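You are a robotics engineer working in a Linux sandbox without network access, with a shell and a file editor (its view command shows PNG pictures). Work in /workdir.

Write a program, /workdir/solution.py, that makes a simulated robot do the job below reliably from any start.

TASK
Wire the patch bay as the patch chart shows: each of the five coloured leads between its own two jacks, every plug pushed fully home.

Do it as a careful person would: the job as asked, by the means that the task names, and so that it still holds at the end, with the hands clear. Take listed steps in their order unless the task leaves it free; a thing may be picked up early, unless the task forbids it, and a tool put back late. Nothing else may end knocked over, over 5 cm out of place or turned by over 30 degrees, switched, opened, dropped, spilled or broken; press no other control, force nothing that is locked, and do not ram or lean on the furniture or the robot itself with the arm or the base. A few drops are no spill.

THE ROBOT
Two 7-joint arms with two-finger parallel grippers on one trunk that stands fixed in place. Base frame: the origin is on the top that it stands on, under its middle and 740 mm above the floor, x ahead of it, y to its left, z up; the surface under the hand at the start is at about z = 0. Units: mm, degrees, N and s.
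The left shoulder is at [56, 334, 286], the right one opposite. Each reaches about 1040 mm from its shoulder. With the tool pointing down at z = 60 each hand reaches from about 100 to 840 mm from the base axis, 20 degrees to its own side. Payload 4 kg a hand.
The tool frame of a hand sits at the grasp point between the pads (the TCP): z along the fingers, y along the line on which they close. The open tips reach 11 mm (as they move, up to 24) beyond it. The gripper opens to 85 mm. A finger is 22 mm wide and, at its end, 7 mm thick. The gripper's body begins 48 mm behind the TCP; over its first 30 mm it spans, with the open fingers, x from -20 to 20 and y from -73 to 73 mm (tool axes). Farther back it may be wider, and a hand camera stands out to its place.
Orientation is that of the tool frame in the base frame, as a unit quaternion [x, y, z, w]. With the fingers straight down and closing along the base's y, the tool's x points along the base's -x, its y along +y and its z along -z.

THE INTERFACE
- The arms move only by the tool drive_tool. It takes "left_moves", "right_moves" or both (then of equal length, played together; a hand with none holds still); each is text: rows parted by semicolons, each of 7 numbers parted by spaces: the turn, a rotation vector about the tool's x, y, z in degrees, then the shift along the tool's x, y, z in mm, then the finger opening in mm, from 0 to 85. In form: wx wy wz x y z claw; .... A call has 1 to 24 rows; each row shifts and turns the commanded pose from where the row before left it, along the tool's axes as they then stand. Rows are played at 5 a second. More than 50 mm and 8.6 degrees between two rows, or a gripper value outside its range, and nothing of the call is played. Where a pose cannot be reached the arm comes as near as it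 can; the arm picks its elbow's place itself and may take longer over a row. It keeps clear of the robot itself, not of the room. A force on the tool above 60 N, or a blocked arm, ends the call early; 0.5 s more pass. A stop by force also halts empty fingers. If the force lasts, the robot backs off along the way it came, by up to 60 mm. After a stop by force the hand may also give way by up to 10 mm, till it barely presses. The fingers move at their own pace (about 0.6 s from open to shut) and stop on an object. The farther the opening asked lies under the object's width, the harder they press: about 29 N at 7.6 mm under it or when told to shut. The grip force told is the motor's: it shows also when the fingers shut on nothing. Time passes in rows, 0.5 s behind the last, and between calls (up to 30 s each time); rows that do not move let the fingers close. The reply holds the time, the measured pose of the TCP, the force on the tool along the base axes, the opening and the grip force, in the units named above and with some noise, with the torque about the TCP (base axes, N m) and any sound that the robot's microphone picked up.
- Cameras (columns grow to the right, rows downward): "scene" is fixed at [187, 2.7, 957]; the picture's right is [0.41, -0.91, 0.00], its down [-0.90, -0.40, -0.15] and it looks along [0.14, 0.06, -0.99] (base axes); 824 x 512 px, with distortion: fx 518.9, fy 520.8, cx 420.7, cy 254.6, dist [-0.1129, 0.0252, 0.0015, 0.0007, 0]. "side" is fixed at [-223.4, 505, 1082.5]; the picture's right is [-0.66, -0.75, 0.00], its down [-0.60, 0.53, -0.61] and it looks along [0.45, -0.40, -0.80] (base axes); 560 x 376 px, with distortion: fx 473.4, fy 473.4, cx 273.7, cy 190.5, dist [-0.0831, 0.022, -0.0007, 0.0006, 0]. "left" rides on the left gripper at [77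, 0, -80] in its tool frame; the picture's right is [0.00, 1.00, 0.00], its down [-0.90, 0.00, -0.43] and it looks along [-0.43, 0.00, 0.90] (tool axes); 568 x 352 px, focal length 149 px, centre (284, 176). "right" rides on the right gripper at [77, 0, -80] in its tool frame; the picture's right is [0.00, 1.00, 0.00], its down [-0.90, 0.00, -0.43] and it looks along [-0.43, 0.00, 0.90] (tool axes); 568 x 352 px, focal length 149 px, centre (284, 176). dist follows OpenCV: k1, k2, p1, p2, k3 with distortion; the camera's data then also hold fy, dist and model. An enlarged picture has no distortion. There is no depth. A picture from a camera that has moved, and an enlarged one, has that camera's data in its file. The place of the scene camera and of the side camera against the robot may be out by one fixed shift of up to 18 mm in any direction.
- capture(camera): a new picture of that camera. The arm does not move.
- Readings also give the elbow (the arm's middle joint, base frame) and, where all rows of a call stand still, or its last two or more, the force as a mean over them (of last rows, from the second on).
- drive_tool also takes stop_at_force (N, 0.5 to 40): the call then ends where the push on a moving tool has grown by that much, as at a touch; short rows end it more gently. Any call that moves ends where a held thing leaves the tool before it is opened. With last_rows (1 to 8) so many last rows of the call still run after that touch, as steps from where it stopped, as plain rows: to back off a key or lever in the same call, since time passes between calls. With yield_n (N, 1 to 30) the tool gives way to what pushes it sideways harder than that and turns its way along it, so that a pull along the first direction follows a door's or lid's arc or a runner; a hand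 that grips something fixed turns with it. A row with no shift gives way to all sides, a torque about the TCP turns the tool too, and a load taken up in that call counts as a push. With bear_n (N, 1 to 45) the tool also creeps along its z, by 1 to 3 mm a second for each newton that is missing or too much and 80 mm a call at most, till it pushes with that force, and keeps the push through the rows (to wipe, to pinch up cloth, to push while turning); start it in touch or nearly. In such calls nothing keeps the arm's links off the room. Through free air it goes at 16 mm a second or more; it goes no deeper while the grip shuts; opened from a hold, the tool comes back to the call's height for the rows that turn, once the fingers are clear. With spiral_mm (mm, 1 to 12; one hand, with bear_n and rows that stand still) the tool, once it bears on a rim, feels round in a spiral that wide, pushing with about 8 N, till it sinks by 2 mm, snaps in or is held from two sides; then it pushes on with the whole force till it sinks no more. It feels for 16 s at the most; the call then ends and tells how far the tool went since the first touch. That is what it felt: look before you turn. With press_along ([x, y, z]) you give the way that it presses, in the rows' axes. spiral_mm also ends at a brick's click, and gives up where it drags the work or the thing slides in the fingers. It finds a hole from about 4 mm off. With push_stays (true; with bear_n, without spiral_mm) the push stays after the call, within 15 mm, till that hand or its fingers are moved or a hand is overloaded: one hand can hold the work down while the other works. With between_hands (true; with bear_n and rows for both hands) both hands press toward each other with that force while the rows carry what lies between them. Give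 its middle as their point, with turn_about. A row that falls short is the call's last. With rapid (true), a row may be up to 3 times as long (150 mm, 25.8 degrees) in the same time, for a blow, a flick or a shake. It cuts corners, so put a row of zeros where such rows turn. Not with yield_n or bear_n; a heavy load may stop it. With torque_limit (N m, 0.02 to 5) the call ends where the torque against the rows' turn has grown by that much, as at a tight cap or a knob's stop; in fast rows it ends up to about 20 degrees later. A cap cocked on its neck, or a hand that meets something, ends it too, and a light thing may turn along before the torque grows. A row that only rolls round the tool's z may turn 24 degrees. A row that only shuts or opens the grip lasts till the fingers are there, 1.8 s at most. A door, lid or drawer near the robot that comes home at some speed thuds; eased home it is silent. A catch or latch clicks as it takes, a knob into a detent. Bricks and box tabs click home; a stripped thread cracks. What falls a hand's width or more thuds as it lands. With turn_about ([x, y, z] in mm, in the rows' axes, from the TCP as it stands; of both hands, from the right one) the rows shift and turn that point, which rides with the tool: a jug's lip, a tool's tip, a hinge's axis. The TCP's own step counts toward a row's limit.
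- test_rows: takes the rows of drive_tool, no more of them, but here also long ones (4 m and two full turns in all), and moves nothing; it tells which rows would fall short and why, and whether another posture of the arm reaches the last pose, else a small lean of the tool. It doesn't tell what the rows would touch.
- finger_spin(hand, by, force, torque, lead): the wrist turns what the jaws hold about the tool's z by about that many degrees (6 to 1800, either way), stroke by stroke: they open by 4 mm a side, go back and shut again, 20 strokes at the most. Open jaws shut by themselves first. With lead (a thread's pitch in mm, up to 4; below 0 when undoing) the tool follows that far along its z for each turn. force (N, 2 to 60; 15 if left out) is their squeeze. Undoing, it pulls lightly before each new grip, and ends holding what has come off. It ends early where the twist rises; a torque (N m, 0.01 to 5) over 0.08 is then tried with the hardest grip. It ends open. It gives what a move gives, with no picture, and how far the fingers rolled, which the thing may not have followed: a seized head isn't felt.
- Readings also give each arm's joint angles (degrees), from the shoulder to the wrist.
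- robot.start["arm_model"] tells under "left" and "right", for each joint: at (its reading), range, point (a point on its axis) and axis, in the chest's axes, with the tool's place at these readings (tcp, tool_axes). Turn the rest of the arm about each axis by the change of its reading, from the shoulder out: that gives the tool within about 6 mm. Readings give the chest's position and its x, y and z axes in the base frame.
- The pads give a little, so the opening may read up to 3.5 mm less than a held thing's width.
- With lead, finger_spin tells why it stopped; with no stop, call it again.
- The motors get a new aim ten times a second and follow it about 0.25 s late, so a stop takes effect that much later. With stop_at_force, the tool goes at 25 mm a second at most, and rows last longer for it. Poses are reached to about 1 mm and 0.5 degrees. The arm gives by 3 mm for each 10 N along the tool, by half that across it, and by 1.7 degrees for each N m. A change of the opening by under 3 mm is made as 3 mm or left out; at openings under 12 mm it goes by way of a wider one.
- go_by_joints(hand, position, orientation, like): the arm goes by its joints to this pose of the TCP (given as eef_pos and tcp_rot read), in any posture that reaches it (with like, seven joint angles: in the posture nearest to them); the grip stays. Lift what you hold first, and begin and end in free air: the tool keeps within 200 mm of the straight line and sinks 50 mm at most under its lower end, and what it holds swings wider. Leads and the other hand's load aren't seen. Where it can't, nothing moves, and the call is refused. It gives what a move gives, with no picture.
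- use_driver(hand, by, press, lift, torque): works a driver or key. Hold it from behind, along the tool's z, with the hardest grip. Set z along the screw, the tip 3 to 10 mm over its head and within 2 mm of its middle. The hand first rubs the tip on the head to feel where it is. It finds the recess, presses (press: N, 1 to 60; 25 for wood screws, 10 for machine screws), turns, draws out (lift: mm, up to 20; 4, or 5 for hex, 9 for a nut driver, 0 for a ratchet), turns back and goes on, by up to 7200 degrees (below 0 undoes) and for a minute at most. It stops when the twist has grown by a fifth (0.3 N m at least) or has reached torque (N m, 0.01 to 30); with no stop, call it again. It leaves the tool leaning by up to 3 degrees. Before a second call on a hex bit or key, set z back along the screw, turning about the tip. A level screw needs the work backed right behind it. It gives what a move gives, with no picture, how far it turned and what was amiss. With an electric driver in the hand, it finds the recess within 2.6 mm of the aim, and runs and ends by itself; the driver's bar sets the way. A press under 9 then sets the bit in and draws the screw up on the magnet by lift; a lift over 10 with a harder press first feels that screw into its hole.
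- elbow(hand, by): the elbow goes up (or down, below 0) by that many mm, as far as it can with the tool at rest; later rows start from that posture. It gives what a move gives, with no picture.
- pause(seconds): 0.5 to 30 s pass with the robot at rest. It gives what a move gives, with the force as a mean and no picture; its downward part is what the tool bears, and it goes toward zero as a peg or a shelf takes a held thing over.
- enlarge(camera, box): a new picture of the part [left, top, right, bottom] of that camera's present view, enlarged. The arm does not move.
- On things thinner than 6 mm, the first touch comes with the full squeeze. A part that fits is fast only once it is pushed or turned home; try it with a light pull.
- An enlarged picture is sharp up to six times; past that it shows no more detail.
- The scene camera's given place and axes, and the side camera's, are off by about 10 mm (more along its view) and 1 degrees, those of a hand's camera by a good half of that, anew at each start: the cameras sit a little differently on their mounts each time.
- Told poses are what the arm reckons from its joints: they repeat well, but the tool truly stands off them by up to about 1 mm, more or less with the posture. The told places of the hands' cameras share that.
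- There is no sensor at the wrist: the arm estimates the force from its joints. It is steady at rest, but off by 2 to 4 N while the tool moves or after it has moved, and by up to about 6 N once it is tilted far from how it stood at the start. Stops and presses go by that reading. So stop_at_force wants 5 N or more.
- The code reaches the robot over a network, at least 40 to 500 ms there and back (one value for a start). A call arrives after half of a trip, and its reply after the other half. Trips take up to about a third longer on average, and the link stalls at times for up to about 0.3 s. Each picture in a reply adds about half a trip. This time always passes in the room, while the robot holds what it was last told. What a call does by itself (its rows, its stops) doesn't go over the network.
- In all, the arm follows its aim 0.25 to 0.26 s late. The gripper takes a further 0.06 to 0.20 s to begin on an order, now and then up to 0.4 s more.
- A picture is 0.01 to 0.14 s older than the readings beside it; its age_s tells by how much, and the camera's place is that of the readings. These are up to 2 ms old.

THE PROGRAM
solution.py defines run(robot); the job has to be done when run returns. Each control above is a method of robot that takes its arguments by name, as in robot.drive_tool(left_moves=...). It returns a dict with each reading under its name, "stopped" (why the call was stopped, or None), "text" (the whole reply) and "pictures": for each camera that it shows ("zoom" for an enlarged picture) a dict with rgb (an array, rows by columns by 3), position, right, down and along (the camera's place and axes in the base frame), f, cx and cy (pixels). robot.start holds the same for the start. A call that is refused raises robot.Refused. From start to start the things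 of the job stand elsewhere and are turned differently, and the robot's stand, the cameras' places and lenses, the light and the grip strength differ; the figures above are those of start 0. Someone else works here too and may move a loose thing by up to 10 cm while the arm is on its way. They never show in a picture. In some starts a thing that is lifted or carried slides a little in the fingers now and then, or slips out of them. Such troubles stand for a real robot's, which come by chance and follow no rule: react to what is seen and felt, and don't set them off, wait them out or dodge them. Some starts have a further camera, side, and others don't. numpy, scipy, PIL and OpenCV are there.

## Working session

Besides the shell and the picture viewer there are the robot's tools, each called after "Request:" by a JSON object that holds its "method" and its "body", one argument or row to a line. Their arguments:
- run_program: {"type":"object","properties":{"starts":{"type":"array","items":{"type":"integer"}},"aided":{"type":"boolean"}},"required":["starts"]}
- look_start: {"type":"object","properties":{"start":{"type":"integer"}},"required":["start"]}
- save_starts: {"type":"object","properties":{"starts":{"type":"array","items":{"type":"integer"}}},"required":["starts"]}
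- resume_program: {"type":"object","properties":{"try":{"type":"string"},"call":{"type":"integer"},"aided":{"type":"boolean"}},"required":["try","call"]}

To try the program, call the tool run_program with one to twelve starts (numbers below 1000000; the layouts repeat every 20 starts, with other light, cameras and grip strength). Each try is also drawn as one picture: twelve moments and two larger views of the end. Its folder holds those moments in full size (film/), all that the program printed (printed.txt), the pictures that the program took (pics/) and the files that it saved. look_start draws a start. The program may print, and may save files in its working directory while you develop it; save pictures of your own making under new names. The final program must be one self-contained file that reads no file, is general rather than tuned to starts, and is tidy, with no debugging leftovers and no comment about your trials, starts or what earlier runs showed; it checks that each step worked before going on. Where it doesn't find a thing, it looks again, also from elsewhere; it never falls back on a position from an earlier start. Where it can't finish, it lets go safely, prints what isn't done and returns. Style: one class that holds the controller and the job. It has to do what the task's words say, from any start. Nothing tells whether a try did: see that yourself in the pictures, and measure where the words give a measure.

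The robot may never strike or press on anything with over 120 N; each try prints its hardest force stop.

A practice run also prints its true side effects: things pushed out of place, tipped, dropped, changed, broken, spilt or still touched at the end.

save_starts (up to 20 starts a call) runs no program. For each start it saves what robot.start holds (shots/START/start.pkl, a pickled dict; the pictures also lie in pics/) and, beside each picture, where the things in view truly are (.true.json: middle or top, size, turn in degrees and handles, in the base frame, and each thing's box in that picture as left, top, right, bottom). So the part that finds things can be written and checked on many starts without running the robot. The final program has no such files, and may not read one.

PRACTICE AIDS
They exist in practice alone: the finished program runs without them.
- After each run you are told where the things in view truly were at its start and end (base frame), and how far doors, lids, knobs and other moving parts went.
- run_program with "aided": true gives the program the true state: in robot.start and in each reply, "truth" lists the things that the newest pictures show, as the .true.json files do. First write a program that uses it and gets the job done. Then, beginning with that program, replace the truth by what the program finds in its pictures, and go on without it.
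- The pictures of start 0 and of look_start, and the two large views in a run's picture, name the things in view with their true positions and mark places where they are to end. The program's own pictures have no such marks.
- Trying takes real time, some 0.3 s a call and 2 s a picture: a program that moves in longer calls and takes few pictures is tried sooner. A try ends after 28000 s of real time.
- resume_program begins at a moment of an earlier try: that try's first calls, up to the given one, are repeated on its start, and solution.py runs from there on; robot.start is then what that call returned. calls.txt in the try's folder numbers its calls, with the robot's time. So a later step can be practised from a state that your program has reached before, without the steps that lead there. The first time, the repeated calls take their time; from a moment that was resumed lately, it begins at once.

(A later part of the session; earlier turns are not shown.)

```bash
cd /workdir; cat src/g_job.py
```

```text
    # ------------------------------------------------------------ handling

    def holds_plug(self, hand):
        return 9.0 < self.readings[hand + "_opening"] < 17.0

    def sight(self, plan, colour):
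        """Looks at a plan's plug from close by; its pose, or None if it isn't there."""
        hand, where = plan["hand"], plan["plug"][:3]
        pictures = self.begin(plan) and self.take_pair(hand, plan["route"][:2], where, 65.0)
        if not pictures:
            return None
        self.look_for_bay(hand)
        near = [each for each, plugs in self.loose.items() if any(np.linalg.norm(plug[:3] - where) < 70 for plug in plugs)]
        self.note_plugs(pictures, near)
        plug = min(self.loose[colour], key=lambda plug: np.linalg.norm(plug[:3] - where), default=None)
        return plug if plug is not None and np.linalg.norm(plug[:3] - where) < 30 else None

    def take(self, plan, plug):
        """Grasps a plug from where the hand has looked at it, much as planned; the hold, or None with the hand empty."""
        hand, route = plan["hand"], plan["route"]
        options = []
        for grasp in self.grasps(hand, plug, plan["grasp"]["hold"][3], margin=0.0):
            change = wrap(grasp["stance"][3:] - route[3][3:])
            if np.linalg.norm(change) < 25:
                stance = np.r_[grasp["stance"][:3], route[3][3:] + change]
                options.append({"route": [backed(stance, far) for far in (np.linalg.norm(route[2] - route[3]), 18, 0)],
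                                "hold": grasp["hold"], "cost": grasp["cost"] + np.linalg.norm(change) / 40})
        grasp = self.playable(hand, options)
        if not grasp:
            return None
        if self.move(hand, grasp["route"][:2], step=30.0):
            self.move(hand, grasp["route"][2:], step=5.0, stop_at_force=10)
            if np.linalg.norm(self.tool(hand)[0] - grasp["route"][2][:3]) < 5.5:
                self.set_fingers(hand, 0.0)
                if self.holds_plug(hand):
                    return grasp["hold"]
        self.let_go(hand)
        return None

    def sight_hanging(self, hand, colour, route, near, reach, least):
        """Looks for a hanging plug from the first two stances of a route; its pose, or None."""
        pictures = self.take_pair(hand, route[:2], near + [[0, 0, 30], [0, 0, -50]], reach)
        return self.find_hanging(pictures, colour, near, reach, least) if pictures else None

    def catch(self, hand, colour, showing, options):
        """Grasps the plug that hangs from the other hand; the hold, or None with the hand empty."""
        self.active = hand
        plan = self.choose(hand, options)
        self.set_fingers(hand, WIDE_GAP)
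        if not (plan and self.begin(plan)):
            return None
        self.ask("pause", seconds=5)
        plug = self.sight_hanging(hand, colour, plan["route"], showing["spot"], 90.0, 1.3)
        for _ in range(4):
            way = plug is not None and self.playable(hand, self.catch_ways(plug, showing["stance"]))
            if not way:
                break
            before, plug = plug, self.sight_hanging(hand, colour, way["route"], plug[:3], 30.0, 1.6)
            if plug is not None and np.linalg.norm(plug[:3] - before[:3]) < 12:
                route = [shifted(stance, plug[:3] - before[:3]) for stance in way["route"][2:]]
                if self.move(hand, route, step=12.0):
                    self.set_fingers(hand, 0.0)
                    if self.holds_plug(hand):
                        return way["hold"]
                    self.set_fingers(hand, WIDE_GAP)
                self.move(hand, route[:1], step=12.0)
                self.ask("pause", seconds=6)
        self.play(hand, [plan["route"][1:2]], [0])
        return None

    def let_go(self, hand):
        """Opens the fingers and draws the hand back along them, out of any cord, and up."""
        self.set_fingers(hand, GAP)
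        here = self.stance(hand)
        backs = [shifted(drawn_back(here, far), 12 * UP) for far in (150, 110, 70, 35, 0)]
        if not self.play(hand, [[back, raised(back, SAFE_Z)] for back in backs], range(0, 10, 2), step=25.0):
            self.move(hand, [raised(self.stance(hand), SAFE_Z)], step=25.0)

    def draw_up(self, hand, heights, force):
        """Slowly raises the hand, as nearly straight and as high as the arm can; False if a pull stops it."""
        here = self.stance(hand)
        inward = unit((self.models[hand]["points"][1] - here[:3]) * [1, 1, 0])
        routes, costs = [], []
        for height, far, slant in product(heights, (0, 70, 140, -70), (here[5], 0.0, -45.0)):
            top = raised(shifted(here, far * inward), height)
            routes.append([raised(here, 110), np.r_[top[:4], 0.0, slant]])
            costs.append((heights[0] - height) / 50 + abs(far) / 70 + abs(slant - here[5]) / 100)
        return self.play(hand, routes, costs, stop_at_force=force) or not self.readings["stopped"]

    def draw_to(self, hand, places, heading):
        """Draws a held lead to the first of these places that the hand can get to, its pin toward a heading if it can.

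        False if a pull stops it.
        """
        here, routes, costs = self.stance(hand, heading), [], []
        for (rank, place), share, slant in product(enumerate(places), (0.0, 0.5, 1.0), (here[5], 0.0, -35.0)):
            turn = share * (here[3] - heading)
            routes.append([np.r_[place, heading + turn, 0.0, slant]])
            costs.append(rank + abs(turn) / 60 + abs(slant - here[5]) / 70)
        return self.play(hand, routes, costs, stop_at_force=6) or not self.readings["stopped"]

    def tug_along(self, hand, start, heading, rise):
        """Draws a lead out along a ray for as long as it gives; whether it came all the way.

        The tugs are short, with slack between them, so that a cord that has hooked itself can't tip the bay.
        """
        way, drawn = pin_way(np.r_[start, heading, rise]), []
        nearest = max(np.linalg.norm(self.tool(hand)[0] - start), 75.0)
        self.draw_to(hand, [start + (nearest + more) * way for more in (0, 25, 55)], heading)
        while len(drawn) < 3 or drawn[-1] > drawn[-3] + 12:
            if self.draw_to(hand, [start + far * way for far in (370, 330, 290)], heading) or not self.holds_plug(hand):
                return True
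            drawn.append((self.tool(hand)[0] - start) @ way)
            self.move(hand, [shifted(self.stance(hand), 30 * way)], step=5.0, stop_at_force=16)
            self.move(hand, [shifted(self.stance(hand), -45 * way)], step=10.0)
        return False

    def work_free(self, hand, plug):
        """Works the cord of a held plug, which lay in this pose, out from under the bay; whether it came free.

        Steep pulls in line with the bay's middle raise its edge without dragging it. Where those
        gain nothing, it pulls more from the side that unwinds the cord from a foot.
        """
        entry, _ = self.cord_entry(plug)
        aside = np.sign(wrap(heading_of(entry) - heading_of(self.in_bay(plug[:3])[:2] - entry)))
        self.move(hand, [shifted(self.stance(hand), -12 * UP)], step=5.0)
        for turn, rise in TUGS:
            heading = self.bay[2] + heading_of(entry) + aside * turn
            if self.tug_along(hand, self.on_bay(np.r_[entry, -BAY_TOP]) + 25 * level(heading), heading, rise):
                return self.holds_plug(hand)
        return False

    def lift(self, hand, plug):
        """Draws up a lead whose held plug lay in this pose; whether it hangs free."""
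        return ((self.draw_up(hand, (330.0, 280.0), 6) or self.work_free(hand, plug))
                and self.draw_up(hand, (480.0, 420.0, 360.0), 10) and self.holds_plug(hand))

    def put_back(self, hand, grasp):
        """Lowers a lead that won't come up to where it was grasped, and lets go of it."""
        if self.holds_plug(hand):
            ends = [raised(grasp, height) for height in (grasp[2] + 10, 80, 120)]
            self.play(hand, [[raised(end, 150), end] for end in ends], range(0, 6, 2), stop_at_force=10)
        self.let_go(hand)

    def lay_down(self, hand):
        """Lowers a held lead to the desk, where plugs have lain before, and lets go of it."""
        here = self.stance(hand)
        ends = [np.r_[spot, 35.0, here[3] + turn, 0, 0] for spot in self.desk[:20] for turn in (0, -60, 60)]
        others = [plug[:3] for plugs in self.loose.values() for plug in plugs]
        costs = [np.linalg.norm(end - here) / 200 + 3 * ramp(self.room_distance(end[:3]), 90, 30)
                 + 3 * any(np.linalg.norm(end[:3] - other) < 90 for other in others) for end in ends]
        self.play(hand, [[raised(here, 420), raised(end, 420), end] for end in ends], costs, step=25.0)
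        self.let_go(hand)

    def stand_over(self, hand, jack, hold):
        """The route that stands a held plug over a jack and takes it home; None if there is no room.

        If the arm can't play one from its posture, it changes that first.
        """
        here, ways = self.stance(hand), self.insertions(hand, jack, hold)
        way = self.playable(hand, [
            {"route": [raised(self.over(home), here[2]), self.over(home), home],
             "cost": way["cost"] + abs(home[3] - here[3]) / 45}
            for way in ways for home in self.windings(way["stance"], here[3])])
        if way:
            return way["route"]
        plan = self.choose(hand, [dict(way, route=[self.over(way["stance"]), way["stance"]]) for way in ways])
        return [plan["route"][0], *plan["route"]] if plan and self.begin(plan) else None

    def line_up(self, hand, jack, grasped):
        """Stands the held plug over a jack, as both measure; the stance in which it will be home, or None."""
        route = self.stand_over(hand, jack, grasped) if firm(grasped) else None
        for _ in range(4):
            if not (route and self.move(hand, route[:2], step=30.0) and self.holds_plug(hand)):
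                break
            hold = self.measure_hold(hand, grasped)
            if hold is None and self.move(hand, [shifted(self.stance(hand), 30 * UP)]):
                hold = self.measure_hold(hand, grasped)
            if hold is None or not firm(hold):
                break
            picture = self.photograph(hand, self.on_bay(JACKS[jack]), 85.0)
            if not (self.track_bay(picture, least=0.2) or self.look_for_bay(hand)):
                break
            route = self.stand_over(hand, jack, hold)
            miss = route and route[1] - self.stance(hand)
            if route and np.linalg.norm(miss[:2]) < 25 and np.linalg.norm(miss[3:]) < 9:
                return shifted(route[2], self.jack_places(picture)[jack] - self.on_bay(JACKS[jack]))
        return None

    def sweep_to(self, hand, home, heading):
        """Brings the pin down beside its jack and low across it, to push the cords that lie there out of its way."""
        high, low = shifted(self.over(home), 30 * UP), shifted(home, UP * (PIN_LENGTH + 3))
        routes = [[shifted(high, before * level(heading)), shifted(low, before * level(heading)),
                   shifted(low, -beyond * level(heading)), low] for before, beyond in ((23, 23), (23, 12), (16, 16), (16, 5))]
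        self.move(hand, [high], step=25.0)
        self.play(hand, routes, range(0, 8, 2), step=5.0, stop_at_force=12)

    def enter(self, hand, home, offsets):
        """Feels for the jack's mouth at these offsets; the stance for home once the pin is in, or None.

        It gives up where the pin is stopped above the bay's top.
        """
        for offset in offsets:
            aim = shifted(home, turned(home[3]) @ np.r_[offset, 0])
            if not self.move(hand, [shifted(aim, UP * (PIN_LENGTH + 5))], step=25.0) or not self.holds_plug(hand):
                return None
            self.move(hand, [shifted(aim, UP * (PIN_LENGTH - 12))], step=2.5, stop_at_force=10)
            tip = self.stance(hand)[2] - aim[2] - PIN_LENGTH
            self.last_tips.append(tip)
            if tip < -7:
                return aim
            if tip > 3.5:
                return None
            self.move(hand, [shifted(self.stance(hand, home[3]), 8 * UP)])
        return None

    def push_home(self, hand, home):
        """Pushes the pin down its jack and eases off; whether the plug was heard to snap home."""
        self.heard.discard("snap")
        goal = shifted(home, -4 * UP)
        for _ in range(3):
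            self.move(hand, [goal], step=3.0, stop_at_force=40)
            push = self.readings[hand + "_contact_force"][2]
            if "snap" in self.heard or self.readings["stopped"] or push > 32:
                break
            goal = shifted(self.stance(hand), -3 * UP)
        self.last_push = (self.stance(hand)[2] - home[2], push, bool(self.readings["stopped"]))
        self.move(hand, [shifted(self.stance(hand), UP * 0.18 * max(push, 0))])
        return "snap" in self.heard

    def plug_in(self, hand, colour, jack, hold, anchor):
        """Puts a held plug, whose twin is at the anchor, into a jack; whether it went home."""
        self.anchor = anchor
        outward = self.bay[2] + 90 * np.sign(JACKS[jack, 1])
        for count, (offsets, sweep) in enumerate(TRIES):
            home = self.line_up(hand, jack, hold)
            if home is None:
                break
            if sweep is not None:
                self.sweep_to(hand, home, outward + sweep)
            aim = self.enter(hand, home, offsets)
            if aim is not None and self.push_home(hand, aim):
                self.seated[jack] = colour
                break
            self.setbacks += [home] * (count % 2)
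            self.move(hand, [raised(self.stance(hand), self.over(home)[2])], step=15.0)
        self.anchor = None
        return jack in self.seated

    def hand_over(self, hand, hold):
        """Raises a hand until the lead can hang from it once the other hand lets go."""
        self.active = hand
        plug, heading = self.tool(other_than(hand))[0], self.stance(hand)[3]
        tops = [self.hanger(plug - slack * UP, heading, slant, hold) for slack in (50, 100, 150) for slant in (-45.0, -10.0)]
        self.play(hand, [[top] for top in tops], range(0, 12, 2), step=30.0)

    def hold_both(self, colour, hold):
        """Has the free hand catch the twin of the active hand's plug; the pairing that they stand ready for, or None."""
        hand, other = self.active, other_than(self.active)
        for count in range(9):
            self.take_turn(hand)
            showing = self.holds_plug(hand) and self.choose(hand, self.showings(hand, colour, hold))
            if not showing:
                break
            options = self.catches(other, colour, showing)
            trial = self.choose(other, options)
            shown = trial and trial["cost"] < 6.5 + count and self.begin(showing) and self.holds_plug(hand)
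            caught = self.catch(other, colour, showing, options) if shown else None
            if caught is not None:
                self.play(other, [[raised(showing["stance"], self.stance(other)[2] + 25)]], [0], step=30.0)
                self.active = hand
                ready = self.play(hand, [showing["route"][1:2]], [0], step=30.0)
                self.active = other
                if ready:
                    self.play(other, [[showing["stance"]]], [0], step=30.0)
                    return dict(showing, holds={hand: hold, other: caught})
                self.let_go(other)
            self.setbacks.append(showing["stance"])
        self.take_turn(hand)
        return None

    def seat_first(self, colour, hold):
        """Seats one plug of the lead that the active hand holds up, catching anew a plug that won't go in.

        The hand that holds the lead afterwards is the active one; gives its hold.
        """
        for _ in range(4):
            pair = self.hold_both(colour, hold)
            if not pair:
                break
            first = self.active = pair["first"]
            second, hold = other_than(first), pair["holds"][first]
            way = pair["ways"][first]
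            done = "anew" not in way and self.plug_in(first, colour, way["jack"], hold, self.tool(second)[0])
            if done or self.holds_plug(second):
                hold = pair["holds"][second]
                if not done:
                    self.hand_over(second, hold)
                self.active = first
                self.let_go(first)
                self.take_turn(second)
            if done:
                break
        return hold

    def best_pick(self, plugs):
        """The cheapest plan of either hand to take one of these plugs, with that hand ready; or None."""
        hand, other = self.active, other_than(self.active)
        plan = self.choose(hand, self.picks(hand, plugs))
        if not plan or plan["cost"] > 2.5:
            options = self.picks(other, plugs)
            better = self.choose(other, options)
            if better and (not plan or better["cost"] < plan["cost"] - 1):
                self.take_turn(other)
                plan = self.choose(other, options)
        if plan and self.openings[self.active] != GAP:
            self.set_fingers(self.active, GAP)
        return plan

    def take_loose(self, colour, variety):
        """Finds a lead on the desk and lifts it by one of its plugs; the hold, or None."""
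        self.search_desk([colour], 12, 1, variety)
        if len(self.loose[colour]) == 1:
            self.survey(self.loose[colour][0], variety)
        plan = self.best_pick(self.loose[colour])
        if not plan:
            self.loose[colour] = []
            return None
        plug = self.sight(plan, colour)
        hold = None if plug is None else self.take(plan, plug)
        if hold is not None and self.lift(self.active, plug):
            return hold
        if hold is not None:
            self.put_back(self.active, plan["route"][3])
        self.setbacks.append(plan["route"][3])
        self.survey(plan["plug"], variety)
        return None

    def take_seated(self, jack):
        """Pulls a plug out of its jack; the hold, or None."""
        colour = self.seated.pop(jack)
        plan = self.best_pick([self.seated_plug(jack)])
        if plan and self.begin(plan):
            self.look_for_bay(self.active)
            hold = self.take(plan, self.seated_plug(jack))
            if hold is not None:
                self.move(self.active, [shifted(self.stance(self.active), (PIN_LENGTH + 15) * UP)], step=8.0)
                if self.holds_plug(self.active):
                    self.heard.discard("pop")
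                    self.proud.pop(jack, None)
                    return hold
                self.let_go(self.active)
            self.setbacks.append(plan["route"][3])
        self.seated[jack] = colour
        self.inspect()
        return None

    def wire(self, colour, variety):
        """One try at getting a lead into its jacks; a lead that is partly in is pulled and plugged anew."""
        taken = sorted(set(self.wiring[colour]) & set(self.seated), key=lambda jack: jack not in self.proud)
        hold = self.take_seated(taken[0]) if taken else self.take_loose(colour, variety)
        if hold is None:
            return
        self.loose[colour] = []
        if len(taken) == 1:
            self.draw_up(self.active, (480.0, 420.0, 360.0), 10)
        if len(taken) < 2:
            hold = self.seat_first(colour, hold)
        hand, jacks = self.active, self.open_jacks(colour)
        if len(jacks) == 2 and self.holds_plug(hand):
            self.lay_down(hand)
            return
        if len(jacks) == 1 and self.holds_plug(hand):
            twin = self.seated_plug(sum(self.wiring[colour]) - jacks[0])
            if not self.plug_in(hand, colour, jacks[0], hold, twin[:3]):
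                self.play(hand, [[shifted(self.stance(hand), -drop * UP)] for drop in (70, 45, 20)], range(3), stop_at_force=7)
        self.let_go(hand)
        if self.is_wired(colour):
            self.setbacks = []

    def is_wired(self, colour):
        return all(jack in self.seated and jack not in self.proud for jack in self.wiring[colour])

    # ------------------------------------------------------------ the job

    def find_things(self):
        """Finds the bay and the chart from afar, with the hands drawn aside if need be; whether they show."""
        pictures = self.robot.start["pictures"]
        for _ in range(4):
            found = [self.find_bay(picture, (380, 0), (280, 620)) for picture in pictures.values()]
            best, share, _ = max(found, key=lambda each: each[1])
            if share > 0.7:
                self.bay = np.median([bay for bay, share, _ in found if share > 0.7 and np.abs(bay - best).max() < 60], 0)
                self.chart, _ = self.find_chart(list(pictures.values()))
                return True
            for hand, side in zip(HANDS, (1, -1)):
                self.move(hand, [shifted(self.stance(hand), [-30.0, 60.0 * side, 40.0])])
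            pictures = {name: self.ask("capture", camera=name)["pictures"][name] for name in pictures}
        return False

    def read_wiring(self):
        """Reads the chart from close by, from another side if it doesn't read plainly."""
        hand = self.active
        for turn in (0, 30, -30, 15, -15):
            middle = self.on_chart(self.chart[None], np.zeros((1, 2)))[0, 0]
            options = self.views_of(hand, middle, 300.0, (25.0, 45.0))
            for option in options:
                option["cost"] = abs(wrap(option["route"][0][3] - self.chart[2] - 90 - turn)) / 20
            plan = self.choose(hand, [option for option in options if option["cost"] < 3])
            if plan and self.begin(plan):
                picture = self.photograph(hand, middle, 190.0)
                chart, plainness = self.find_chart([picture])
                if plainness > 0.75:
                    self.chart = chart
                    self.wiring = self.read_chart(picture)
                    if self.wiring:
                        return True
        return False

    def get_bearings(self):
        """Finds the bay, sets the hands' cameras right and reads the chart; whether the work can begin."""
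        if not self.find_things():
            return False
        for hand in 2 * HANDS:
            if hand not in self.mounts:
                self.take_turn(hand)
                self.calibrate(hand)
        for hand in reversed(self.mounts) if len(self.mounts) == 2 else ():
            self.take_turn(hand)
            if self.read_wiring():
                return True
        return False

    def inspect(self):
        """Looks at the bay from several sides and notes the plugs that have left their jacks or stand proud."""
        hand, seen_from, views = self.active, [], []
        self.take_turn(hand)
        for _ in range(7):
            if len(views) < 4 and self.fresh_view(hand, self.views_of(hand, self.on_bay(20 * UP), 330.0, (35.0,)), seen_from):
                self.tag = "inspect"
                picture = self.photograph(hand, self.on_bay(JACKS + 20 * UP), 30.0)
                if self.track_bay(picture, least=0.2) or self.look_for_bay(hand):
                    views.append((picture, self.jack_places(picture)))
        allowed = 2.5 if "pop" in self.heard else 4.0
        self.heard.discard("pop")
        for jack in list(self.seated) if views else ():
            rise, plainness = self.rise_of(views, jack)
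            self.proud.pop(jack, None)
            if plainness < 0.22:
                del self.seated[jack]
            elif rise > allowed:
                self.proud[jack] = rise

    def run(self):
        if not self.get_bearings():
            print("Not done: the bay or the chart could not be made out.")
            return
        self.search_desk(self.wiring, 4, 2)
        order = self.wiring_order()
        for lap in range(4):
            for colour, count in product(order, range(3)):
                if not self.is_wired(colour):
                    self.wire(colour, variety=2.0 * (lap + count > 1))
                    if "pop" in self.heard:
                        self.inspect()
            self.inspect()
            if all(map(self.is_wired, order)):
                break
        self.park(self.active)
        for colour in order:
            if not self.is_wired(colour):
                print(f"Not done: the {colour} lead is not home in both of its jacks.")
```

```bash
cd /workdir; cat src/b_arm.py src/c_move.py
```

```text
    # ------------------------------------------------------------ arm model

    @staticmethod
    def arm_model(told, chest, axes):
        spins = unit(np.array(told["axis"]) @ axes)
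        return {"at": np.radians(told["at"]), "range": np.radians(told["range"]),
                "points": chest + np.array(told["point"]) @ axes, "spins": spins,
                "skews": np.array([np.cross(np.eye(3), spin) for spin in spins]),
                "tcp": chest + np.array(told["tcp"]) @ axes,
                "axes": Rotation.from_matrix((np.array(told["tool_axes"]) @ axes).T).as_matrix()}

    def forward(self, hand, joints):
        """Tool place and axes, joint places and joint axes for a batch of postures."""
        model = self.models[hand]
        turn, shift = np.tile(np.eye(3), (len(joints), 1, 1)), np.zeros((len(joints), 3))
        points, spins = [], []
        for angle, point, spin, skew in zip((joints - model["at"]).T, model["points"], model["spins"], model["skews"]):
            points.append(turn @ point + shift)
            spins.append(turn @ spin)
            angle = angle[:, None, None]
            turn = turn @ (np.eye(3) + np.sin(angle) * skew + (1 - np.cos(angle)) * (skew @ skew))
            shift = points[-1] - turn @ point
        return turn @ model["tcp"] + shift, turn @ model["axes"], np.stack(points, 1), np.stack(spins, 1)

    def step_toward(self, hand, joints, stances):
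        """One least-squares step of a batch of postures, as the arm takes it, and how far off they were."""
        place, axes, points, spins = self.forward(hand, joints)
        twist = Rotation.from_matrix(axes_of(stances) @ axes.transpose(0, 2, 1)).as_rotvec()
        error = np.hstack([(stances[:, :3] - place) / 1000, twist])
        motion = np.concatenate([np.cross(spins, place[:, None] - points) / 1000, spins], 2)
        low, high = self.models[hand]["range"].T
        free = np.ones(joints.shape)
        for _ in range(2):
            weighted = motion * free[..., None]
            system = motion.transpose(0, 2, 1) @ weighted + 1e-4 * np.eye(6)
            change = np.clip((weighted @ np.linalg.solve(system, error[..., None]))[..., 0], -0.5, 0.5)
            free[(joints + change < low) | (joints + change > high)] = 1e-4
        return np.clip(joints + change, low, high), np.linalg.norm(error * [1000, 1000, 1000, 200, 200, 200], axis=1)

    def posture(self, hand):
        return np.radians(self.readings[hand + "_joint angles"])

    def tool(self, hand):
        axes = Rotation.from_quat(self.readings[hand + "_tcp_rot"]).as_matrix()
        return np.array(self.readings[hand + "_eef_pos"], float), axes

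    def stance(self, hand, near=0.0):
        """The hand's stance, with its heading within half a turn of the one given."""
        stance = stance_of(*self.tool(hand))
        stance[3] = near + wrap(stance[3] - near)
        return stance

    # ------------------------------------------------------------ clearances

    def on_bay(self, points):
        return np.r_[self.bay[:2], BAY_TOP] + points @ turned(self.bay[2]).T

    def in_bay(self, points):
        return (points - np.r_[self.bay[:2], BAY_TOP]) @ turned(self.bay[2])

    def room_distance(self, points):
        """How far points are from the bay, its plugs, the chart and the wall behind the chart."""
        local = self.in_bay(points)
        out = np.concatenate([np.abs(local[..., :2]) - BAY_HALF, local[..., 2:]], -1)
        distance = np.linalg.norm(np.maximum(out, 0), axis=-1) + np.minimum(out.max(-1), 0)
        over = np.maximum(local[..., 2] - (BARREL_HALF - BOOT_END), 0) ** 2
        for jack in self.seated:
            aside = (local[..., 0] - JACKS[jack, 0]) ** 2 + (local[..., 1] - JACKS[jack, 1]) ** 2
            distance = np.minimum(distance, np.sqrt(aside + over) - BARREL_RADIUS)
        return np.minimum(distance, self.chart_distance(points) + 3 - 11 * ramp(points[..., 2], 60, 160))

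    def chart_distance(self, points):
        """How far points are from the chart and from the wall behind it."""
        x, y, z = np.moveaxis((points - np.r_[self.chart[:2], 0]) @ turned(self.chart[2]), -1, 0)
        ahead = z * np.sin(CHART_LEAN) - y * np.cos(CHART_LEAN)
        chart = np.maximum(np.maximum(np.abs(x) - CHART_HALF_WIDTH, z - CHART_TOP), ahead)
        wall = WALL_BEHIND - WALL_ASKEW * np.maximum(np.abs(x) - CHART_HALF_WIDTH, 0) - y
        return np.minimum(chart, wall)

    def body_distance(self, hand, points):
        """How far points are from the mast, the arms' feet and the other arm, unless that is yet to be parked."""
        other = other_than(hand)
        rods = [([-100, 0, 80], [45, 0, 80], 42), ([0, 0, 0], [0, 0, 60], 48), ([0, 0, 100], [-200, 0, 950], 30)]
        for model in self.models.values():
            rods.append((model["points"][1] * [1, 1, 0], model["points"][1], 55))
        if other != self.active:
            tool, _, joints, _ = self.forward(other, self.posture(other)[None])
            chain = [*joints[0, [1, 3, 5]], tool[0]]
            rods += [(a, b, 75) for a, b in zip(chain, chain[1:])]
        return np.min([to_segment(points, np.array(a, float), np.array(b, float)) - r for a, b, r in rods], 0)

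    def hand_clearance(self, hand, places, axes):
        """The least room round the hand in each pose, or slack of its lead; the fingers' ends may touch the desk."""
        points = places[..., None, :] + HAND_BALLS[:, :3] @ np.swapaxes(axes, -1, -2)
        distance = self.room_distance(points)
        rest = points[..., FINGER_BALLS:, :]
        shoulder = self.models[hand]["points"][1]
        distance[..., FINGER_BALLS:] = np.min([distance[..., FINGER_BALLS:], rest[..., 2], self.body_distance(hand, rest),
                                               to_segment(rest, shoulder, shoulder + 300 * UP) - 65], 0)
        room = (distance - HAND_BALLS[:, 3]).min(-1)
        if self.anchor is None or not self.holds_plug(hand):
            return room
        return np.minimum(room, TETHER - np.linalg.norm(places - self.anchor, axis=-1))

    def loops(self):
        """For each finished lead, the ends of a line round which its cord is apt to be."""
        return [self.on_bay(JACKS[jacks] + 95 * UP) for jacks in self.wiring.values() if set(jacks) <= set(self.seated)]

    def loop_cost(self, stances):
        """How deep the hand's body is among the cords of the finished leads, in each stance."""
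        points = stances[:, None, :3] + HAND_BALLS[-12:, :3] @ axes_of(stances).transpose(0, 2, 1)
        aparts = [(to_segment(points, *loop) - HAND_BALLS[-12:, 3]).min(1) for loop in self.loops()]
        return sum((0.8 * ramp(apart, 70, -30) for apart in aparts), np.zeros(len(stances)))

    def setback_cost(self, stances):
        """How often something has failed near each stance, counting double where the hand was turned alike."""
        cost = np.zeros(len(stances))
        for failed in self.setbacks:
            alike = np.linalg.norm(wrap(stances[:, 3:] - failed[3:]), axis=1) < 25
            cost += ramp(np.linalg.norm(stances[:, :3] - failed[:3], axis=1), 45, 30) * (1 + alike)
        return cost

    def arm_clearance(self, hand, joints):
        """The least room round the elbow and forearm in each posture."""
        points = self.forward(hand, joints)[2]
        points = np.stack([(points[:, 1] + 2 * points[:, 3]) / 3, points[:, 3],
                           (points[:, 3] + points[:, 4]) / 2, points[:, 4], points[:, 5]], 1)
        distance = np.min([self.room_distance(points), self.body_distance(hand, points), points[..., 2]], 0)
        return (distance - ARM_RADII).min(1)

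    # ------------------------------------------------------------ planning

    def strain_of(self, hand, joints, room):
        """How near each posture is to the joints' limits, to straight or overbent joints and to the things round it."""
        angles = np.degrees(joints)
        low, high = np.degrees(self.models[hand]["range"].T)
        slack = np.minimum(angles - low, high - angles)
        return (ramp(slack.min(1), 12, 0) + 2 * ramp(slack[:, [3, 5]].min(1), 8, 0) + 2 * ramp(room, 20, 0)
                + ramp(angles[:, 3], 40, 15) + ramp(angles[:, 5], 18, 3) + 2 * ramp(angles[:, [1, 5]].min(1), -12, -35))

    def follow(self, hand, joints, routes):
        """Plays routes on the model from these postures: each one's strain, inf where it fails, and last posture."""
        length = max(map(len, routes))
        routes = np.array([np.vstack([route, np.tile(route[-1], (length - len(route), 1))]) for route in routes])
        joints, strain = joints.copy(), np.zeros(len(routes))
        tightest = min(self.arm_clearance(hand, self.posture(hand)[None])[0] - 3, 0)
        overbent = np.minimum(joints[:, 5] - 0.1, WRIST_OVERBENT)
        for row in range(length):
            live = np.flatnonzero(np.isfinite(strain))
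            if not len(live):
                break
            now = joints[live]
            for _ in range(3):
                now, error = self.step_toward(hand, now, routes[live, row])
            room = self.arm_clearance(hand, now)
            jump = np.degrees(np.abs(now - joints[live]).max(1))
            cost = self.strain_of(hand, now, room) + ramp(jump, 14, 30)
            cost[(error > 1.5) | (room < tightest) | (jump > 30) | (now[:, 5] < overbent[live])] = np.inf
            joints[live], strain[live] = now, np.maximum(strain[live], cost)
        return strain, joints

    def postures_for(self, hand, stances):
        """For each stance, elbow-up postures with the elbow swung differently; NaN where there is none."""
        foot = self.models[hand]["points"][1]
        wrists = stances[:, :3] - 310 * axes_of(stances)[..., 2] - foot
        spin = self.models[hand]["spins"][0, 2]
        found = []
        for swing in (0, -35, 35, -70, 70):
            joints = np.tile(np.radians([0.0, 30, swing, 95, 0, 60, 0]), (len(stances), 1))
            place, _, points, _ = self.forward(hand, joints[:1])
            joints[:, 0] = np.radians(wrap(spin * (heading_of(wrists) - heading_of(points[0, 5] - foot))))
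            place, axes, _, spins = self.forward(hand, joints)
            want = axes_of(stances)[..., 0]
            joints[:, 6] = np.clip(np.arctan2(np.sum(np.cross(axes[..., 0], want) * spins[:, 6], 1),
                                              np.sum(axes[..., 0] * want, 1)), -3.0, 3.0)
            for _ in range(14):
                joints, error = self.step_toward(hand, joints, stances)
            joints[(error > 0.5) | (joints[:, 5] < WRIST_OVERBENT)] = np.nan
            found.append(joints)
        return np.stack(found, 1)

    def swing_is_clear(self, hand, start, end):
        """Whether the arm stays clear, and near the straight line, while its joints go from start to end.

        A hand that holds a lead has to keep pointing down, or the cord would fall over it.
        """
        joints = np.linspace(start, end, 25)
        places, axes, _, _ = self.forward(hand, joints)
        return (places[:, 2].min() > min(places[0, 2], places[-1, 2]) - 25
                and to_segment(places, places[0], places[-1] + 0.01).max() < 180
                and (axes[:, 2, 2].max() < -0.3 or not self.holds_plug(hand))
                and self.hand_clearance(hand, places, axes).min() > 0 and self.arm_clearance(hand, joints).min() > 0)

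    def reachable(self, hand, choices, stance_in=lambda choice: choice["stance"]):
        """The choices whose stance the arm can take with room for its hand and elbow, each with the strain of it."""
        if not choices:
            return []
        stances, places = np.unique([stance_in(choice) for choice in choices], axis=0, return_inverse=True)
        postures = self.postures_for(hand, stances).reshape(-1, 7)
        room = self.arm_clearance(hand, np.nan_to_num(postures))
        strains = np.where((room > 0) & np.isfinite(postures[:, 0]), self.strain_of(hand, postures, room), np.inf)
        strains = strains.reshape(len(stances), -1).min(1)
        strains[self.hand_clearance(hand, stances[:, :3], axes_of(stances)) < 0] = np.inf
        return [dict(choice, strain=strain) for choice, strain in zip(choices, strains[places.ravel()]) if strain < np.inf]

    def clear_batches(self, hand, options):
        """The cheapest of the options whose routes leave the hand room, some at a time."""
        clear = (option for option in sorted(options, key=lambda option: option["cost"])
                 if self.route_clearance(hand, option["route"]) >= 0)
        return islice(iter(lambda: list(islice(clear, 40)), []), 5)

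    def choose(self, hand, options):
        """The cheapest option that the arm can play, with its "hand", "lead_in" and "swing" filled in; or None.

        An option has a cost and a route of stances. The hand rises, comes over the route's
        beginning, either in a straight line or by a swing of its joints, and sinks to it. Stances
        for "later" have to be within reach from the route's end once the other arm has made room.
        """
        for batch in self.clear_batches(hand, options):
            for plan in sorted(self.ways_into(hand, batch), key=lambda plan: plan["cost"]):
                if plan["swing"] is None or self.swing_is_clear(hand, self.risen_posture(hand), plan["swing"]):
                    return plan
        return None

    def playable(self, hand, options):
        """The cheapest option whose route the hand can play from where it is; or None."""
        for batch in self.clear_batches(hand, options):
            routes = [in_rows([self.stance(hand, option["route"][0][3]), *option["route"]]) for option in batch]
            costs, _ = self.follow(hand, np.tile(self.posture(hand), (len(batch), 1)), routes)
            if np.isfinite(costs).any():
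                return batch[np.argmin(costs + [option["cost"] for option in batch])]
        return None

    def ways_into(self, hand, options):
        """A plan for each way in which the arm can come to an option's route and play it."""
        here, posture = self.stance(hand), self.posture(hand)
        tightest = min(self.route_clearance(hand, [here]) - 3, 0)
        tops = np.array([raised(option["route"][0], SAFE_Z) for option in options])
        trials = []
        for option, top, postures in zip(options, tops, self.postures_for(hand, tops)):
            for laps in (-360, 0, 360):
                start = np.r_[here[:3], top[3] + wrap(here[3] - top[3]) + laps, here[4:]]
                lead_in = [start, raised(start, SAFE_Z), top]
                if abs(start[3] - top[3]) < 300 and self.route_clearance(hand, lead_in) >= tightest:
                    trials.append((dict(option, lead_in=lead_in, swing=None), posture, len(in_rows(lead_in)) / 50))
            trials += [(dict(option, lead_in=[top], swing=joints), joints, 0.4 + np.abs(joints - posture).max() / 4)
                       for joints in postures if np.isfinite(joints).all()]
        if not trials:
            return []
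        strains, ends = self.follow(hand, np.array([joints for _, joints, _ in trials]),
                                    [in_rows([*plan["lead_in"], *plan["route"]]) for plan, _, _ in trials])
        if "later" in options[0]:
            active, self.active = self.active, other_than(hand)
            strains += self.follow(hand, ends, [in_rows([plan["route"][-1], *plan["later"]]) for plan, _, _ in trials])[0]
            self.active = active
        return [dict(plan, hand=hand, cost=plan["cost"] + effort + strain)
                for (plan, _, effort), strain in zip(trials, strains) if np.isfinite(strain)]

    def risen_posture(self, hand):
        joints = self.posture(hand)[None]
        here = self.stance(hand)
        for stance in in_rows([here, raised(here, SAFE_Z)]):
            for _ in range(2):
                joints, _ = self.step_toward(hand, joints, stance[None])
        return joints[0]

    def route_clearance(self, hand, route):
        rows = in_rows(route)
        return self.hand_clearance(hand, rows[:, :3], axes_of(rows)).min()

    # ------------------------------------------------------------ motion

    def ask(self, control, **arguments):
        """Calls one of the robot's controls and notes what its microphone picked up."""
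        reply = getattr(self.robot, control)(**arguments)
        self.heard.update(sound for sound in ("snap", "pop") if sound in reply["text"])
        return reply

    def row_texts(self, hand, stances, step=45.0, turn=7.5):
        """The rows that take the hand from where it is through the stances."""
        rows = in_rows([self.stance(hand, stances[0][3]), *stances], step, turn)
        axes = axes_of(rows)
        back = axes[:-1].transpose(0, 2, 1)
        turns = Rotation.from_matrix(back @ axes[1:]).as_rotvec(degrees=True) if len(rows) > 1 else []
        shifts = (back @ np.diff(rows[:, :3], axis=0)[..., None])[..., 0]
        return [" ".join(f"{x:.3f}" for x in (*w, *s, self.openings[hand])) for w, s in zip(turns, shifts)]

    def drive(self, hand, rows, **guard):
        """Plays rows; False if the robot stopped them early."""
        for first in range(0, len(rows), 24):
            self.readings = self.ask("drive_tool", **{hand + "_moves": ";".join(rows[first:first + 24])}, **guard)
            if self.readings["stopped"]:
                return False
        return True

    def move(self, hand, stances, step=45.0, turn=7.5, **guard):
        """Goes through the stances; False if the hand did not arrive."""
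        if not self.drive(hand, self.row_texts(hand, stances, step, turn), **guard):
            return False
        miss = self.stance(hand, stances[-1][3]) - stances[-1]
        return np.linalg.norm(miss[:3]) < 5 and np.linalg.norm(miss[3:]) < 3

    def play(self, hand, routes, costs, **how):
        """Goes along the cheapest of these routes that the arm can play; False if it can't, or did not arrive."""
        way = self.playable(hand, [{"route": route, "cost": cost} for route, cost in zip(routes, costs)])
        return bool(way) and self.move(hand, way["route"], **how)

    def set_fingers(self, hand, opening):
        self.openings[hand] = opening
        self.drive(hand, [f"0 0 0 0 0 0 {opening}"] * 2)

    def swing(self, hand, posture):
        """Takes the arm to a posture by its joints, in legs short enough for it to find its way; whether it did."""
        joints = np.linspace(self.posture(hand), posture, 25)
        places, axes, _, _ = self.forward(hand, joints)
        turn = Rotation.from_matrix(axes[1:] @ axes[:-1].transpose(0, 2, 1)).magnitude().sum()
        done, leg = 0, 24 // min(1 + int(np.degrees(turn) / 130), 4)
        while done < 24 and leg > 1:
            k = min(done + leg, 24)
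            try:
                self.readings = self.ask("go_by_joints", hand=hand, position=places[k].tolist(),
                                         orientation=Rotation.from_matrix(axes[k]).as_quat().tolist(),
                                         like=np.degrees(joints[k]).tolist())
            except self.robot.Refused:
                leg //= 2
                continue
            if self.readings["stopped"]:
                return False
            done = k
        return done == 24

    def begin(self, plan):
        """Brings the hand to the first stance of a chosen plan; whether it arrived."""
        hand = plan["hand"]
        self.parked.discard(hand)
        if plan["swing"] is not None:
            self.move(hand, [raised(self.stance(hand), SAFE_Z)])
            if not self.swing(hand, plan["swing"]):
                return False
        return self.move(hand, [*plan["lead_in"], plan["route"][0]])

    def park(self, hand):
        """Draws a hand up beside its own shoulder, on the side away from the other arm."""
        if hand in self.parked:
            return
        side = 1 if hand == "left" else -1
        foot = self.models[hand]["points"][1] * [1, 1, 0]
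        heading = self.stance(hand)[3]
        options = []
        for bearing in side * np.arange(-60.0, 91.0, 15.0):
            for turn in (0, -60, 60, -120, 120, 180):
                stance = np.r_[foot + 260 * level(bearing) + 400 * UP, heading + turn, 0, 0]
                if self.route_clearance(hand, [stance]) > 40:
                    options.append({"route": [stance], "cost": abs(bearing - 75 * side) / 20})
        plan = self.choose(hand, options)
        if plan and self.begin(plan):
            self.parked.add(hand)

    def take_turn(self, hand):
        """Clears the other arm out of this one's way."""
        self.active = other_than(hand)
        self.park(self.active)
        self.active = hand
```

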